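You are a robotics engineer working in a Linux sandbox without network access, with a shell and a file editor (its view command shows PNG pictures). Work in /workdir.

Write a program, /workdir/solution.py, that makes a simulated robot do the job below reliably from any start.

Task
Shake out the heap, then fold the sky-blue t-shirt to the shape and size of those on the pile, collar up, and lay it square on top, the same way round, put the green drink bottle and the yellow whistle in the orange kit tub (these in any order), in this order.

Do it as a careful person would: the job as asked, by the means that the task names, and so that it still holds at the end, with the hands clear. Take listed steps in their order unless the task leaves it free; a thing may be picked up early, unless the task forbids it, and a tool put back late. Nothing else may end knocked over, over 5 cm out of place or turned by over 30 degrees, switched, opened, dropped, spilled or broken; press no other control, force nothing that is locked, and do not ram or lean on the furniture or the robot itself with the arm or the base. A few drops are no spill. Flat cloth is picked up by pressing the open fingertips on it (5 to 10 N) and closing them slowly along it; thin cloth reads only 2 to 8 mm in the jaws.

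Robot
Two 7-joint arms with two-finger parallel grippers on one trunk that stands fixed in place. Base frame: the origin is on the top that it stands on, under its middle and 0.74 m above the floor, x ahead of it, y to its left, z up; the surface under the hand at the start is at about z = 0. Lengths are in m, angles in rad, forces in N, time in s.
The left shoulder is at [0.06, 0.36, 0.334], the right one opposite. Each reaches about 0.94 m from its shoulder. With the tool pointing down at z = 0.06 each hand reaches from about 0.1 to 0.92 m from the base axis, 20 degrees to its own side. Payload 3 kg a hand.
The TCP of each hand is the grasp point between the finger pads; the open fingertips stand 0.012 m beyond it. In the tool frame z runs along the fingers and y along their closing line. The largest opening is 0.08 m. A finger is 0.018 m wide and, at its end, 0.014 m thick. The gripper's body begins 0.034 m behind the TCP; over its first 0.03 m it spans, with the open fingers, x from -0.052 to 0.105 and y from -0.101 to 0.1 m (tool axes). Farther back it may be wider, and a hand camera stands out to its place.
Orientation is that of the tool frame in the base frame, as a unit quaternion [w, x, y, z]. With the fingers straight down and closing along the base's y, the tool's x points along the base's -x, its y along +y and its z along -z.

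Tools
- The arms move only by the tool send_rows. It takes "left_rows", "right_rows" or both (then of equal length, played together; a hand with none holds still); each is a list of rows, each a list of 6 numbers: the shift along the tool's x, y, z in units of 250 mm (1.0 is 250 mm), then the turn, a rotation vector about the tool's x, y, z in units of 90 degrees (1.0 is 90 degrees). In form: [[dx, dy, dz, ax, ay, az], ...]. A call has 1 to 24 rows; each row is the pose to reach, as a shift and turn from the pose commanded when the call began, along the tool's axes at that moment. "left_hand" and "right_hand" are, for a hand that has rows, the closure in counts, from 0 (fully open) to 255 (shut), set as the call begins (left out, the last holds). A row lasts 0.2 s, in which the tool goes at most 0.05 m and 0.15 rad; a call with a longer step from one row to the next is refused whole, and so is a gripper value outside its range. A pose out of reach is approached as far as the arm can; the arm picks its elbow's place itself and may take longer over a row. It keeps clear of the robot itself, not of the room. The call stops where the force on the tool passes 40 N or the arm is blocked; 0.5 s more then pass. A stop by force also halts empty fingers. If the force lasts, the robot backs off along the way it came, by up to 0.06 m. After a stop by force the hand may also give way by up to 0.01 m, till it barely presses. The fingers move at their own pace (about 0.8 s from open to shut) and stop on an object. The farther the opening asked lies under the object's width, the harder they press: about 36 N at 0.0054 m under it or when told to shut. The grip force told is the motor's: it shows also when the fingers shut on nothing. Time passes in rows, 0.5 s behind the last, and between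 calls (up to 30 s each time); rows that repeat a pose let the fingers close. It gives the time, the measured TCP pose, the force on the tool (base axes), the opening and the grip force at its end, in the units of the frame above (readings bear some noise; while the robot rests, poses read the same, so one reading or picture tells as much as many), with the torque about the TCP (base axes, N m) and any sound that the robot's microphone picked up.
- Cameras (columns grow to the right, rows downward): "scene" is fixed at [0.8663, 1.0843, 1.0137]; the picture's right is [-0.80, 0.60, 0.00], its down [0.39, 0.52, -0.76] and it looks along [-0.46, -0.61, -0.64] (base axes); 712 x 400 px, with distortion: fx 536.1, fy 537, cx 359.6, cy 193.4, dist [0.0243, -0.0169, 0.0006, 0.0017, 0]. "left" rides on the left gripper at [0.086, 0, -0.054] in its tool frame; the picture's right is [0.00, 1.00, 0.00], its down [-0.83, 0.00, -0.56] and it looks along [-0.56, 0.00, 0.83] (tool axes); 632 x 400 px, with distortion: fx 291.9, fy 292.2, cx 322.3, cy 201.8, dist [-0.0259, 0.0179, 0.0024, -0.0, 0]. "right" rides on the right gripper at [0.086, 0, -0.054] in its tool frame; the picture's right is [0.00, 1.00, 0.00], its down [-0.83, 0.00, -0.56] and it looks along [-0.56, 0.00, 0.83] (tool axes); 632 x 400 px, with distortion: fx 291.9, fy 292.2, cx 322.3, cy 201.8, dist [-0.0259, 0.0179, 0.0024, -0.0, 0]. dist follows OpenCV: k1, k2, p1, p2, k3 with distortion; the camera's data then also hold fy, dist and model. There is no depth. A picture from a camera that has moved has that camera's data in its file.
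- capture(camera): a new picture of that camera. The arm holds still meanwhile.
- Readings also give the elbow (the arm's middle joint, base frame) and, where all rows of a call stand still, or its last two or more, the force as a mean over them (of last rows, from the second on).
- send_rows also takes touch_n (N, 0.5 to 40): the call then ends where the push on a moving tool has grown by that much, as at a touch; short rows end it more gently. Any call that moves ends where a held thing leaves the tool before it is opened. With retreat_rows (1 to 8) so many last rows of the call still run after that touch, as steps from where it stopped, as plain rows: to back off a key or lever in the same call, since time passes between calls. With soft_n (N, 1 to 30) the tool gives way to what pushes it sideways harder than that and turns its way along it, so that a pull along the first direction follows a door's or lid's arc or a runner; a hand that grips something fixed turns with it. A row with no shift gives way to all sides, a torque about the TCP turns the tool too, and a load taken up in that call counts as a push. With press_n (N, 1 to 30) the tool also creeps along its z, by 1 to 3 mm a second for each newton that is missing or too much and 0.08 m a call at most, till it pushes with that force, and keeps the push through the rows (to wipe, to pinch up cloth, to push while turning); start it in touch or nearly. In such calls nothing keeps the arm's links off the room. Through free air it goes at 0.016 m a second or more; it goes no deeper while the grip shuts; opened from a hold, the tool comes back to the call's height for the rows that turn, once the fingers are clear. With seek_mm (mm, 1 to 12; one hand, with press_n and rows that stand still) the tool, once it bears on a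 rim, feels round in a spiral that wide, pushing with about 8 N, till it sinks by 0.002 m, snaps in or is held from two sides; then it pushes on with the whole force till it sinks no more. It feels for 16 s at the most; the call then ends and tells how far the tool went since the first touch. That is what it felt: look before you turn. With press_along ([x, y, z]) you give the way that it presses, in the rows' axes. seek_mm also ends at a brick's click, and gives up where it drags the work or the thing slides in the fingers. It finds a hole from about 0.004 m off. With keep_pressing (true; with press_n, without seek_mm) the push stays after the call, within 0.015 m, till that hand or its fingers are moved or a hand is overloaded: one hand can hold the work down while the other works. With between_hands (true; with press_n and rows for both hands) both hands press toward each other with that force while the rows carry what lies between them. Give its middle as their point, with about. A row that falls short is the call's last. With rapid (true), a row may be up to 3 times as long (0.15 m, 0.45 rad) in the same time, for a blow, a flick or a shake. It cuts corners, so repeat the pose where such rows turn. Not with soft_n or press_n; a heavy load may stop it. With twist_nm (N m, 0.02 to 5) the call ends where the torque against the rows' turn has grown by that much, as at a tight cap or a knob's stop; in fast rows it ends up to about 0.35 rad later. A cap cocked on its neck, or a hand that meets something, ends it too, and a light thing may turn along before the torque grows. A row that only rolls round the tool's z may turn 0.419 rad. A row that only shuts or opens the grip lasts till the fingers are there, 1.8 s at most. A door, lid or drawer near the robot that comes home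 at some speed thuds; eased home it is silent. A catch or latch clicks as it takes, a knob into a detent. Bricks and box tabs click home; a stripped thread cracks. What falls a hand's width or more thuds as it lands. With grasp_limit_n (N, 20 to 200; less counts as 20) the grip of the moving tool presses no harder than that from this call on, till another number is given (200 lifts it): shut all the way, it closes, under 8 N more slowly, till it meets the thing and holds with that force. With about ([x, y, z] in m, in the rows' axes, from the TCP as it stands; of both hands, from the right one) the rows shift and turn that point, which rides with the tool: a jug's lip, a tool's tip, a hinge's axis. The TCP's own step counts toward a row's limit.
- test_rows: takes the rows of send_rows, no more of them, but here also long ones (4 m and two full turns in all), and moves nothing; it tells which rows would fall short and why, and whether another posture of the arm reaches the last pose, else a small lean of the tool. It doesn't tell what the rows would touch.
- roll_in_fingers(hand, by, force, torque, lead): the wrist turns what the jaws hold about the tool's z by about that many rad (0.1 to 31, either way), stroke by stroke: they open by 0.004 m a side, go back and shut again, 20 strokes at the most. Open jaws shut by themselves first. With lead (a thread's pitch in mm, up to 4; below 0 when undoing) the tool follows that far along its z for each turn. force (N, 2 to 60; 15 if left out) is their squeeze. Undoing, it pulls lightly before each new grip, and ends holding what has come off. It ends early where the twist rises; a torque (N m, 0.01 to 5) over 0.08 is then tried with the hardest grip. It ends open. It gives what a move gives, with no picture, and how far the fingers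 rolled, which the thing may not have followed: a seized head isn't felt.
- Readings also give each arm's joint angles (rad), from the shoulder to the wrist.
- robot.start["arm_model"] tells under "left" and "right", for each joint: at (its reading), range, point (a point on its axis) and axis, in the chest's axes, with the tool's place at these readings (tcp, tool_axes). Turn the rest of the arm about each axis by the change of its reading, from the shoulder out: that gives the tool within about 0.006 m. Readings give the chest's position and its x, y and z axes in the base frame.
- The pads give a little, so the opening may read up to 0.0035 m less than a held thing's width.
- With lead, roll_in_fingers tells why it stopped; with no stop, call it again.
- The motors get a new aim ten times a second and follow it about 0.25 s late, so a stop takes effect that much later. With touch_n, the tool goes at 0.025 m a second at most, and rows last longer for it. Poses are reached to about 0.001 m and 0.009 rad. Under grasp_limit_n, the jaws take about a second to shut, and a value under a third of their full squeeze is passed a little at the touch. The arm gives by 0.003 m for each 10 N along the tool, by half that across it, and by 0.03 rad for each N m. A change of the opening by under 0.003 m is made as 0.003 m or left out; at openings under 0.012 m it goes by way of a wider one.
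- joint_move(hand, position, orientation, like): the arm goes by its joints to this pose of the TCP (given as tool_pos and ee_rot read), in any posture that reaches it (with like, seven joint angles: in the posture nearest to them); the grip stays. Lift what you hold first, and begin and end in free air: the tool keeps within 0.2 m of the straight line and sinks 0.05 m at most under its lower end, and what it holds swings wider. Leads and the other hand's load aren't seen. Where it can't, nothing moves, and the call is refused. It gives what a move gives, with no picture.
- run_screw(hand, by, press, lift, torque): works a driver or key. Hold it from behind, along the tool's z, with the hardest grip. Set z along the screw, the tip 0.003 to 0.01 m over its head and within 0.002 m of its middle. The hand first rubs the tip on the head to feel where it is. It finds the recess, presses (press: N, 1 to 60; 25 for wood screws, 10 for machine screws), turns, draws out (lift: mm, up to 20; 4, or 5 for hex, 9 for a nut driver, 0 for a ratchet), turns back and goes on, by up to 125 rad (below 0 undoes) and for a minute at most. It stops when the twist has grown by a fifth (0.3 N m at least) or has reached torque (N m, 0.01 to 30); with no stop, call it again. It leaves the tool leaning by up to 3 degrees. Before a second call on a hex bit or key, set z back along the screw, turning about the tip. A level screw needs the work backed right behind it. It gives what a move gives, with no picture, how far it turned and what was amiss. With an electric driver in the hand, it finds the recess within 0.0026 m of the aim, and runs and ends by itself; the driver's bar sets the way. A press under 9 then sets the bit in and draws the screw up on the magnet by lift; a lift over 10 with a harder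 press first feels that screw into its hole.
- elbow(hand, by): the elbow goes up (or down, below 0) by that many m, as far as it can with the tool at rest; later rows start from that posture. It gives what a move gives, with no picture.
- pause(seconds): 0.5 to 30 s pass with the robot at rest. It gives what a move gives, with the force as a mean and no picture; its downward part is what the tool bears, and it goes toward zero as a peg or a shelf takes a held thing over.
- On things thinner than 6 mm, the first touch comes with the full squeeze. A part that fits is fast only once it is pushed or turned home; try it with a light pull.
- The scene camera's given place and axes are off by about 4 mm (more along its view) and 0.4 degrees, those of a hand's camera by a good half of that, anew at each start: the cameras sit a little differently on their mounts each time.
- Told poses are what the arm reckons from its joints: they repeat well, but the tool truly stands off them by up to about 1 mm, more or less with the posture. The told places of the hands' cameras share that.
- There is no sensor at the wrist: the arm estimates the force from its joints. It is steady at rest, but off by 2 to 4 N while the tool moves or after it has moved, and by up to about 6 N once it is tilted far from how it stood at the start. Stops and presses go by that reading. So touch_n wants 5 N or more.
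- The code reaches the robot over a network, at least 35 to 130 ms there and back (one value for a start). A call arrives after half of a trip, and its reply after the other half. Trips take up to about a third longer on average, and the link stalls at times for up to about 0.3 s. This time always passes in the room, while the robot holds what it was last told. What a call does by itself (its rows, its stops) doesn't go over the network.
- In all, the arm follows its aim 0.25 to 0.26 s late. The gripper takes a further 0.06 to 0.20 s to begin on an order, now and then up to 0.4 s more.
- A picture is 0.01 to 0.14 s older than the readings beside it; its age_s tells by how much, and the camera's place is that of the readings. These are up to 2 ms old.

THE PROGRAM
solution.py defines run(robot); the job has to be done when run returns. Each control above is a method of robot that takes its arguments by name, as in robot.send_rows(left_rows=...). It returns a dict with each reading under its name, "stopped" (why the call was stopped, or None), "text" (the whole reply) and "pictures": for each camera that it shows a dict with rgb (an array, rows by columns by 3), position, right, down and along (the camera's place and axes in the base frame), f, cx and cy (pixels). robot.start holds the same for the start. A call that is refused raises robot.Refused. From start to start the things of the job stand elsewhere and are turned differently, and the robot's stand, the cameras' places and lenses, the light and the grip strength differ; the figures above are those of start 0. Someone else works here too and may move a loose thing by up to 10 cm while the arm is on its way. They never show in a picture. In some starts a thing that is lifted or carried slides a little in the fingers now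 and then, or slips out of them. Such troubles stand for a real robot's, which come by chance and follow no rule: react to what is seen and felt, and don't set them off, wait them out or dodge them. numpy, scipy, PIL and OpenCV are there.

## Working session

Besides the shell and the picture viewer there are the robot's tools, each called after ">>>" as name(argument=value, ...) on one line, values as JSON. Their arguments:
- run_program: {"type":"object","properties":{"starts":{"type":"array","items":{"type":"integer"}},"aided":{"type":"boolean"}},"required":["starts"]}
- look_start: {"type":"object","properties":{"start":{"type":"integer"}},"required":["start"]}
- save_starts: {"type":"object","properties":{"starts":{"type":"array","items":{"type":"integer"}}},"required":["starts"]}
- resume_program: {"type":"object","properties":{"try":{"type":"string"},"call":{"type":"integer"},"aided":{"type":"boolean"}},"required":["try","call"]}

Start 0 reads:
t: 0.0
left_tool_pos: [0.342, 0.5307, 0.3389]
left_ee_rot: [0.0, 0.0, 1.0, 0.0]
left_force: [0.0, 0.0, 0.0]
left_ft_torque: [0.0, 0.0, 0.0]
left_finger_gap: 0.0799
left_finger_force: 0.1
left_joint angles: [-0.555, -0.707, 0.009, 2.7, 0.007, 1.148, -0.55]
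left_elbow: [-0.061, 0.284, 0.6282]
right_tool_pos: [0.5204, 0.1041, 0.3161]
right_ee_rot: [0.0, 0.0, 1.0, 0.0]
right_force: [0.0, 0.0, 0.0]
right_ft_torque: [0.0, 0.0, 0.0]
right_finger_gap: 0.0799
right_finger_force: 0.0
right_joint angles: [0.525, 0.347, 0.305, 1.658, -0.113, 1.152, 0.859]
right_elbow: [0.2049, -0.2469, 0.6039]
chest position: [-0.0001, -0.0001, 0.334]
chest axes: [[1.0, 0.0, 0.0], [0.0, 1.0, 0.0], [0.0, 0.0, 1.0]]
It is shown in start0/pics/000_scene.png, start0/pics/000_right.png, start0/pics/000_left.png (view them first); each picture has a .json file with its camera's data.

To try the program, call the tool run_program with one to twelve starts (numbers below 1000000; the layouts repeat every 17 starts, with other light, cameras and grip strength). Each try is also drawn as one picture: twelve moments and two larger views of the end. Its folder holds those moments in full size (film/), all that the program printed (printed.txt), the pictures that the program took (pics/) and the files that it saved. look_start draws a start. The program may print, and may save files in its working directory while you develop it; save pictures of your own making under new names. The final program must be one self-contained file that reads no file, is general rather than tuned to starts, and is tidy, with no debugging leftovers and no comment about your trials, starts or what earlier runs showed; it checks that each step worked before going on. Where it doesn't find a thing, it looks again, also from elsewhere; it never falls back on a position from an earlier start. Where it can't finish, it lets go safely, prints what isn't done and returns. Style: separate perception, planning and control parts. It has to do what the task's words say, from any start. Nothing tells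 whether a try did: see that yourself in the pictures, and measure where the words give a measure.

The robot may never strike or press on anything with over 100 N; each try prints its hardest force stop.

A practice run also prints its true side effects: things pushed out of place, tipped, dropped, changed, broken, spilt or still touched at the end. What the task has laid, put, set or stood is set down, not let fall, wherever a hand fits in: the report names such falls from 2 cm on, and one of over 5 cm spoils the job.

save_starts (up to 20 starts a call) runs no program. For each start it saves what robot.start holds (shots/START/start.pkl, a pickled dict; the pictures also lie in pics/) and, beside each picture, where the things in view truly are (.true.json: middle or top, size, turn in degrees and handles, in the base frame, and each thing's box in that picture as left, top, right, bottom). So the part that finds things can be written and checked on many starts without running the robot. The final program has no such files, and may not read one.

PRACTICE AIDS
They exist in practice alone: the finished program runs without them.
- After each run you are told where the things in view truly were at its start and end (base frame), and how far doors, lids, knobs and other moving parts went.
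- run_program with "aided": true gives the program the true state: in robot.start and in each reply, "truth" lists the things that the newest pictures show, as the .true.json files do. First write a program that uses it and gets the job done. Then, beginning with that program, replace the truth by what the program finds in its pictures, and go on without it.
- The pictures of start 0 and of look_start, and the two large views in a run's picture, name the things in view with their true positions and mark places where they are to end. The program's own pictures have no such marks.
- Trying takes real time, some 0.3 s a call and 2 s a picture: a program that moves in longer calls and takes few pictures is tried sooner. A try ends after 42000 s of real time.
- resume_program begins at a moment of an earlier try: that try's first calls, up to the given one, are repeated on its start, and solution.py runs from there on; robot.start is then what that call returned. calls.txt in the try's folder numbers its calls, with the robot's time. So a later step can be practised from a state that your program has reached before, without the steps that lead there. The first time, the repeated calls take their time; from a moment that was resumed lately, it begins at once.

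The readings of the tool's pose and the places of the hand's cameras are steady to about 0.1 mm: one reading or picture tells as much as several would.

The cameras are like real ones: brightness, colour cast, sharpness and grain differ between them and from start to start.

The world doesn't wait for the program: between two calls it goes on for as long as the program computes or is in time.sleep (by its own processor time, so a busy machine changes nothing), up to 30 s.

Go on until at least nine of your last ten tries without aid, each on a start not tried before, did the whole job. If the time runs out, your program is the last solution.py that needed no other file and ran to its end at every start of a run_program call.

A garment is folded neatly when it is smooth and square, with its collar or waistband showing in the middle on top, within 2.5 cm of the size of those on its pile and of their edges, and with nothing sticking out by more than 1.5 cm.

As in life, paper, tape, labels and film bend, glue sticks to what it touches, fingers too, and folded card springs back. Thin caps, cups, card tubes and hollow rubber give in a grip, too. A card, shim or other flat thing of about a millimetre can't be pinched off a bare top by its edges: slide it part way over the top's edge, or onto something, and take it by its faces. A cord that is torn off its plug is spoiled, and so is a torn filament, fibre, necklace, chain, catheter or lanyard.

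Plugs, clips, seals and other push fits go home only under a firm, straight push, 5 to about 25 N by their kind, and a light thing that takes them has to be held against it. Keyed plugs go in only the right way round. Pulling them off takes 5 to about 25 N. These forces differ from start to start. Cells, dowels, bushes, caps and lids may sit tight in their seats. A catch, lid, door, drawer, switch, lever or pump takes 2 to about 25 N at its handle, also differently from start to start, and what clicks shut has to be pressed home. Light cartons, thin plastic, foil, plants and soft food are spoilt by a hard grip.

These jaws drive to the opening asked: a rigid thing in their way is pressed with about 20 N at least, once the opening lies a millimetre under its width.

```bash
cd /workdir; ls -laR . | head -50; cat start0/pics/*.json; nproc; free -g; python3 -c "import cv2, scipy, numpy, sys; print(cv2.__version__, scipy.__version__, numpy.__version__, sys.version)"; pip list 2>/dev/null
```

```text
.:
total 16
drwxr-xr-x  4 agent agent 4096 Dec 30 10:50 .
drwxr-xr-x 22 root  root  4096 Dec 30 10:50 ..
drwxr-xr-x  2 agent agent 4096 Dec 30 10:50 pics
drwxr-xr-x  3 agent agent 4096 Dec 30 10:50 start0

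./pics:
total 8
drwxr-xr-x 2 agent agent 4096 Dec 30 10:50 .
drwxr-xr-x 4 agent agent 4096 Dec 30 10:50 ..

./start0:
total 12
drwxr-xr-x 3 agent agent 4096 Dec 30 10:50 .
drwxr-xr-x 4 agent agent 4096 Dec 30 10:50 ..
drwxr-xr-x 2 agent agent 4096 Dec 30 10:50 pics

./start0/pics:
total 1032
drwxr-xr-x 2 agent agent   4096 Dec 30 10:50 .
drwxr-xr-x 3 agent agent   4096 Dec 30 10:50 ..
-rw-r--r-- 1 agent agent    271 Jan  1  1970 000_left.json
-rw-r--r-- 1 agent agent 291880 Jan  1  1970 000_left.png
-rw-r--r-- 1 agent agent    272 Jan  1  1970 000_right.json
-rw-r--r-- 1 agent agent 349050 Jan  1  1970 000_right.png
-rw-r--r-- 1 agent agent    276 Jan  1  1970 000_scene.json
-rw-r--r-- 1 agent agent 387567 Jan  1  1970 000_scene.png
{"position": [0.2559, 0.5314, 0.3934], "right": [0.0009, 1.0, -0.0001], "down": [0.8271, -0.0007, 0.562], "along": [0.562, -0.0005, -0.8271], "f": 291.9, "cx": 322.3, "cy": 201.8, "fy": 292.2, "dist": [-0.0259, 0.0179, 0.0024, -0.0, 0], "model": "radial", "age_s": 0.024}{"position": [0.4352, 0.1038, 0.3699], "right": [-0.0006, 1.0, -0.0008], "down": [0.8271, 0.001, 0.5621], "along": [0.5621, -0.0003, -0.8271], "f": 291.9, "cx": 322.3, "cy": 201.8, "fy": 292.2, "dist": [-0.0259, 0.0179, 0.0024, -0.0, 0], "model": "radial", "age_s": 0.044}{"position": [0.8663, 1.0843, 1.0137], "right": [-0.8009, 0.5988, 0.0], "down": [0.3862, 0.5165, -0.7642], "along": [-0.4576, -0.6121, -0.6449], "f": 536.1, "cx": 359.6, "cy": 193.4, "fy": 537.0, "dist": [0.0243, -0.0169, 0.0006, 0.0017, 0], "model": "radial", "age_s": 0.074}2
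               total        used        free      shared  buff/cache   available
Mem:               3           0           3           0           0           3
Swap:              0           0           0
4.12.0 1.16.1 2.3.5 3.13.15 (main, Aug  5 2026, 12:25:43) [GCC 15.3.0]
```

View /workdir/start0/pics/000_scene.png

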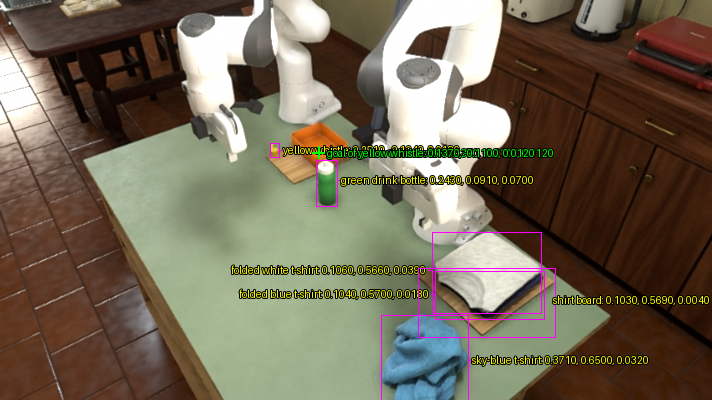

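View /workdir/start0/pics/000_right.png

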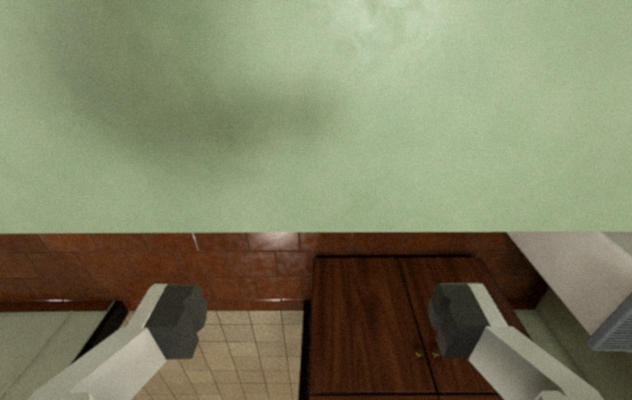

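View /workdir/start0/pics/000_left.png

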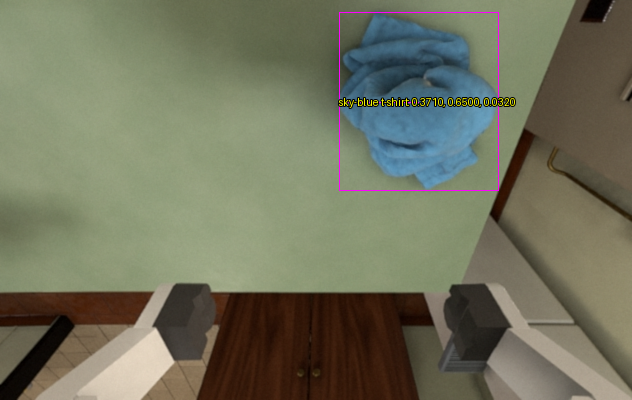

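>>> save_starts(starts=[0,1,2,3,4,5,6,7,8,9,10,11,12,13,14,15,16])

```text
shots/0: start.pkl, pics/000_scene.true.json, pics/000_right.true.json, pics/000_left.true.json
shots/1: start.pkl, pics/000_scene.true.json, pics/000_right.true.json, pics/000_left.true.json
shots/2: start.pkl, pics/000_scene.true.json, pics/000_right.true.json, pics/000_left.true.json
shots/3: start.pkl, pics/000_scene.true.json, pics/000_right.true.json, pics/000_left.true.json
shots/4: start.pkl, pics/000_scene.true.json, pics/000_right.true.json, pics/000_left.true.json
shots/5: start.pkl, pics/000_scene.true.json, pics/000_right.true.json, pics/000_left.true.json
shots/6: start.pkl, pics/000_scene.true.json, pics/000_right.true.json, pics/000_left.true.json
shots/7: start.pkl, pics/000_scene.true.json, pics/000_right.true.json, pics/000_left.true.json
shots/8: start.pkl, pics/000_scene.true.json, pics/000_right.true.json, pics/000_left.true.json
shots/9: start.pkl, pics/000_scene.true.json, pics/000_right.true.json, pics/000_left.true.json
shots/10: start.pkl, pics/000_scene.true.json, pics/000_right.true.json, pics/000_left.true.json
shots/11: start.pkl, pics/000_scene.true.json, pics/000_right.true.json, pics/000_left.true.json
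shots/12: start.pkl, pics/000_scene.true.json, pics/000_right.true.json, pics/000_left.true.json
shots/13: start.pkl, pics/000_scene.true.json, pics/000_right.true.json, pics/000_left.true.json
shots/14: start.pkl, pics/000_scene.true.json, pics/000_right.true.json, pics/000_left.true.json
shots/15: start.pkl, pics/000_scene.true.json, pics/000_right.true.json, pics/000_left.true.json
shots/16: start.pkl, pics/000_scene.true.json, pics/000_right.true.json, pics/000_left.true.json
```

```bash
cd /workdir; ls shots/0 shots/0/pics; cat shots/0/pics/*.true.json; python3 -c "
import pickle
d=pickle.load(open('shots/0/start.pkl','rb'))
for k,v in d.items():
    if k=='pictures':
        for c,p in v.items(): print(c,{kk:(vv if kk!='rgb' else vv.shape) for kk,vv in p.items()})
    else: print(k,v)
"
```

```text
shots/0:
pics
start.pkl

shots/0/pics:
000_left.json
000_left.png
000_left.true.json
000_right.json
000_right.png
000_right.true.json
000_scene.json
000_scene.png
000_scene.true.json
{"time_s": 0.0, "things": [{"name": "sky-blue t-shirt", "centre": [0.371, 0.65, 0.032], "corners": [[0.311, 0.554, 0.004], [0.493, 0.687, 0.008], [0.424, 0.744, 0.002], [0.266, 0.588, 0.003]], "top_z": 0.111, "own_corners": [[0.368, 0.571, 0.001], [0.367, 0.643, 0.001], [0.474, 0.69, 0.001], [0.289, 0.602, 0.001]], "lies_open": 0.21, "neck": [0.401, 0.731, 0.005], "box": [339, 12, 498, 190]}, {"name": "green drink bottle", "centre": [0.243, 0.091, 0.07], "size": [0.054, 0.054, 0.14], "yaw": 150.0, "tilt": 0, "foot_top_z": [0.0, 0.14]}, {"name": "tub", "top": [0.137, -0.11, 0.012], "size": [0.154, 0.114], "yaw": -90.0}, {"name": "yellow whistle", "centre": [0.251, -0.194, 0.018], "size": [0.024, 0.048, 0.019], "yaw": -34.0, "tilt": 0, "foot_top_z": [0.008, 0.027]}, {"name": "folded white t-shirt",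 "centre": [0.106, 0.566, 0.039], "size": [0.189, 0.229, 0.021], "yaw": -89.0, "tilt": 0, "foot_top_z": [0.029, 0.05]}, {"name": "folded blue t-shirt", "centre": [0.104, 0.57, 0.018], "size": [0.189, 0.229, 0.021], "yaw": -91.0, "tilt": 0, "foot_top_z": [0.006, 0.03]}, {"name": "shirt board", "centre": [0.103, 0.569, 0.004], "size": [0.21, 0.25, 0.008], "yaw": -90.0, "tilt": 0, "foot_top_z": [0.0, 0.008]}]}{"time_s": 0.0, "things": [{"name": "sky-blue t-shirt", "centre": [0.371, 0.65, 0.032], "corners": [[0.311, 0.554, 0.004], [0.493, 0.687, 0.008], [0.424, 0.744, 0.002], [0.266, 0.588, 0.003]], "top_z": 0.111, "own_corners": [[0.368, 0.571, 0.001], [0.367, 0.643, 0.001], [0.474, 0.69, 0.001], [0.289, 0.602, 0.001]], "lies_open": 0.21, "neck": [0.401, 0.731, 0.005]}, {"name": "green drink bottle", "centre": [0.243, 0.091, 0.07], "size": [0.054, 0.054, 0.14], "yaw": 150.0, "tilt": 0, "foot_top_z": [0.0, 0.14]}, {"name": "tub", "top": [0.137, -0.11, 0.012], "size": [0.154, 0.114], "yaw": -90.0}, {"name": "yellow whistle", "centre": [0.251, -0.194, 0.018], "size": [0.024, 0.048, 0.019], "yaw": -34.0, "tilt": 0, "foot_top_z": [0.008, 0.027]}, {"name": "folded white t-shirt", "centre": [0.106, 0.566, 0.039], "size": [0.189, 0.229, 0.021], "yaw": -89.0, "tilt": 0, "foot_top_z": [0.029, 0.05]}, {"name": "folded blue t-shirt", "centre": [0.104, 0.57, 0.018], "size": [0.189, 0.229, 0.021], "yaw": -91.0, "tilt": 0, "foot_top_z": [0.006, 0.03]}, {"name": "shirt board", "centre": [0.103, 0.569, 0.004], "size": [0.21, 0.25, 0.008], "yaw": -90.0, "tilt": 0, "foot_top_z": [0.0, 0.008]}]}{"time_s": 0.0, "things": [{"name": "sky-blue t-shirt", "centre": [0.371, 0.65, 0.032], "corners": [[0.311, 0.554, 0.004], [0.493, 0.687, 0.008], [0.424, 0.744, 0.002], [0.266, 0.588, 0.003]], "top_z":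 0.111, "own_corners": [[0.368, 0.571, 0.001], [0.367, 0.643, 0.001], [0.474, 0.69, 0.001], [0.289, 0.602, 0.001]], "lies_open": 0.21, "neck": [0.401, 0.731, 0.005], "box": [381, 315, 468, 402]}, {"name": "green drink bottle", "centre": [0.243, 0.091, 0.07], "size": [0.054, 0.054, 0.14], "yaw": 150.0, "tilt": 0, "foot_top_z": [0.0, 0.14], "box": [316, 160, 337, 206]}, {"name": "tub", "top": [0.137, -0.11, 0.012], "size": [0.154, 0.114], "yaw": -90.0}, {"name": "yellow whistle", "centre": [0.251, -0.194, 0.018], "size": [0.024, 0.048, 0.019], "yaw": -34.0, "tilt": 0, "foot_top_z": [0.008, 0.027], "box": [270, 143, 279, 157]}, {"name": "folded white t-shirt", "centre": [0.106, 0.566, 0.039], "size": [0.189, 0.229, 0.021], "yaw": -89.0, "tilt": 0, "foot_top_z": [0.029, 0.05], "box": [432, 232, 541, 313]}, {"name": "folded blue t-shirt", "centre": [0.104, 0.57, 0.018], "size": [0.189, 0.229, 0.021], "yaw": -91.0, "tilt": 0, "foot_top_z": [0.006, 0.03], "box": [435, 271, 544, 319]}, {"name": "shirt board", "centre": [0.103, 0.569, 0.004], "size": [0.21, 0.25, 0.008], "yaw": -90.0, "tilt": 0, "foot_top_z": [0.0, 0.008], "box": [418, 268, 555, 337]}]}stopped None
text t: 0.0
left_tool_pos: [0.342, 0.5307, 0.3389]
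left_ee_rot: [0.0, 0.0, 1.0, 0.0]
left_force: [0.0, 0.0, 0.0]
left_ft_torque: [0.0, 0.0, 0.0]
left_finger_gap: 0.0799
left_finger_force: 0.1
left_joint angles: [-0.555, -0.707, 0.009, 2.7, 0.007, 1.148, -0.55]
left_elbow: [-0.061, 0.284, 0.6282]
right_tool_pos: [0.5204, 0.1041, 0.3161]
right_ee_rot: [0.0, 0.0, 1.0, 0.0]
right_force: [0.0, 0.0, 0.0]
right_ft_torque: [0.0, 0.0, 0.0]
right_finger_gap: 0.0799
right_finger_force: 0.0
right_joint angles: [0.525, 0.347, 0.305, 1.658, -0.113, 1.152, 0.859]
right_elbow: [0.2049, -0.2469, 0.6039]
chest position: [-0.0001, -0.0001, 0.334]
chest axes: [[1.0, 0.0, 0.0], [0.0, 1.0, 0.0], [0.0, 0.0, 1.0]]
t 0.0
left_tool_pos [0.342, 0.5307, 0.3389]
left_ee_rot [0.0, 0.0, 1.0, 0.0]
left_force [0.0, 0.0, 0.0]
left_ft_torque [0.0, 0.0, 0.0]
left_finger_gap 0.0799
left_finger_force 0.1
left_joint angles [-0.555, -0.707, 0.009, 2.7, 0.007, 1.148, -0.55]
left_elbow [-0.061, 0.284, 0.6282]
right_tool_pos [0.5204, 0.1041, 0.3161]
right_ee_rot [0.0, 0.0, 1.0, 0.0]
right_force [0.0, 0.0, 0.0]
right_ft_torque [0.0, 0.0, 0.0]
right_finger_gap 0.0799
right_finger_force 0.0
right_joint angles [0.525, 0.347, 0.305, 1.658, -0.113, 1.152, 0.859]
right_elbow [0.2049, -0.2469, 0.6039]
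chest position [-0.0001, -0.0001, 0.334]
chest axes [[1.0, 0.0, 0.0], [0.0, 1.0, 0.0], [0.0, 0.0, 1.0]]
scene {'position': array([0.8663, 1.0843, 1.0137]), 'right': array([-0.8009,  0.5988,  0.    ]), 'down': array([ 0.3862,  0.5165, -0.7642]), 'along': array([-0.4576, -0.6121, -0.6449]), 'f': 536.1, 'cx': 359.6, 'cy': 193.4, 'fy': 537.0, 'dist': array([ 0.0243, -0.0169,  0.0006,  0.0017,  0.    ]), 'model': 'radial', 'age_s': 0.074, 'rgb': (400, 712, 3)}
right {'position': array([0.4352, 0.1038, 0.3699]), 'right': array([-6.e-04,  1.e+00, -8.e-04]), 'down': array([0.8271, 0.001 , 0.5621]), 'along': array([ 5.621e-01, -3.000e-04, -8.271e-01]), 'f': 291.9, 'cx': 322.3, 'cy': 201.8, 'fy': 292.2, 'dist': array([-0.0259,  0.0179,  0.0024, -0.    ,  0.    ]), 'model': 'radial', 'age_s': 0.044, 'rgb': (400, 632, 3)}
left {'position': array([0.2559, 0.5314, 0.3934]), 'right': array([ 9.e-04,  1.e+00, -1.e-04]), 'down': array([ 8.271e-01, -7.000e-04,  5.620e-01]), 'along': array([ 5.620e-01, -5.000e-04, -8.271e-01]), 'f': 291.9, 'cx': 322.3, 'cy': 201.8, 'fy': 292.2, 'dist': array([-0.0259,  0.0179,  0.0024, -0.    ,  0.    ]), 'model': 'radial', 'age_s': 0.024, 'rgb': (400, 632, 3)}
arm_model {'left': {'at': [-0.55467, -0.70668, 0.00925, 2.6995, 0.00646, 1.14825, -0.55065], 'range': [[-2.86234, 2.86234], [-1.72788, 1.72788], [-2.86234, 2.86234], [0.10472, 3.03687], [-2.86234, 2.86234], [-0.57596, 3.12414], [-3.64774, 2.07694]], 'point': [[0.06, 0.36, 0.0], [0.06, 0.36, 0.0], [-0.1144, 0.2519, 0.2404], [-0.0607, 0.2843, 0.2939], [0.267, 0.4847, 0.2119], [0.267, 0.4847, 0.2119], [0.342, 0.5308, 0.1049]], 'axis': [[0.0, 0.0, -1.0], [-0.5267, 0.8501, 0.0], [0.552, 0.342, -0.7605], [-0.5207, 0.8537, 0.006], [-0.7775, -0.4771, 0.4096], [-0.5229, 0.8524, 0.0002], [-0.0003, -0.0004, 1.0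]], 'slides': [False, False, False, False, False, False, False], 'tcp': [0.3421, 0.5308, 0.0049], 'tool_axes': [[-1.0, 0.0003, -0.0003], [0.0003, 1.0, 0.0004], [0.0003, 0.0004, -1.0]]}, 'right': {'at': [0.525, 0.34819, 0.30561, 1.65824, -0.1131, 1.15279, 0.8587], 'range': [[-2.86234, 2.86234], [-1.72788, 1.72788], [-2.86234, 2.86234], [0.10472, 3.03687], [-2.86234, 2.86234], [-0.57596, 3.12414], [-3.64774, 2.07694]], 'point': [[0.06, -0.36, 0.0], [0.06, -0.36, 0.0], [0.1533, -0.306, 0.2971], [0.2049, -0.2474, 0.2702], [0.4628, 0.0375, 0.1891], [0.4628, 0.0375, 0.1891], [0.5203, 0.1041, 0.0821]], 'axis': [[0.0, 0.0, 1.0], [-0.5012, 0.8653, 0.0], [0.2952, 0.171, 0.94], [-0.7227, 0.6835, 0.1026], [0.5968, 0.692, -0.4062], [-0.7574, 0.6529, -0.0005], [0.0002, -0.0005, -1.0]], 'slides': [False, False, False, False, False, False, False], 'tcp': [0.5203, 0.104, -0.0179], 'tool_axes': [[-1.0, -0.0006, -0.0002], [-0.0006, 1.0, -0.0005], [0.0002, -0.0005, -1.0]]}}
```

```bash
cd /workdir; mkdir -p dev viz; python3 -c "
import pickle,cv2,numpy as np
ims=[]
for s in range(17):
    d=pickle.load(open(f'shots/{s}/start.pkl','rb'))
    im=d['pictures']['scene']['rgb'][:,:,::-1].copy()
    im=cv2.resize(im,(712,400))
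    cv2.putText(im,str(s),(10,30),0,1,(0,255,255),2)
    ims.append(im)
ims.append(np.zeros_like(ims[0]))
for k in range(3):
    g=np.vstack([np.hstack(ims[k*6+r*2:k*6+r*2+2]) for r in range(3)])
    cv2.imwrite(f'viz/scenes{k}.png',g)
"
```

```text
(no output)
```

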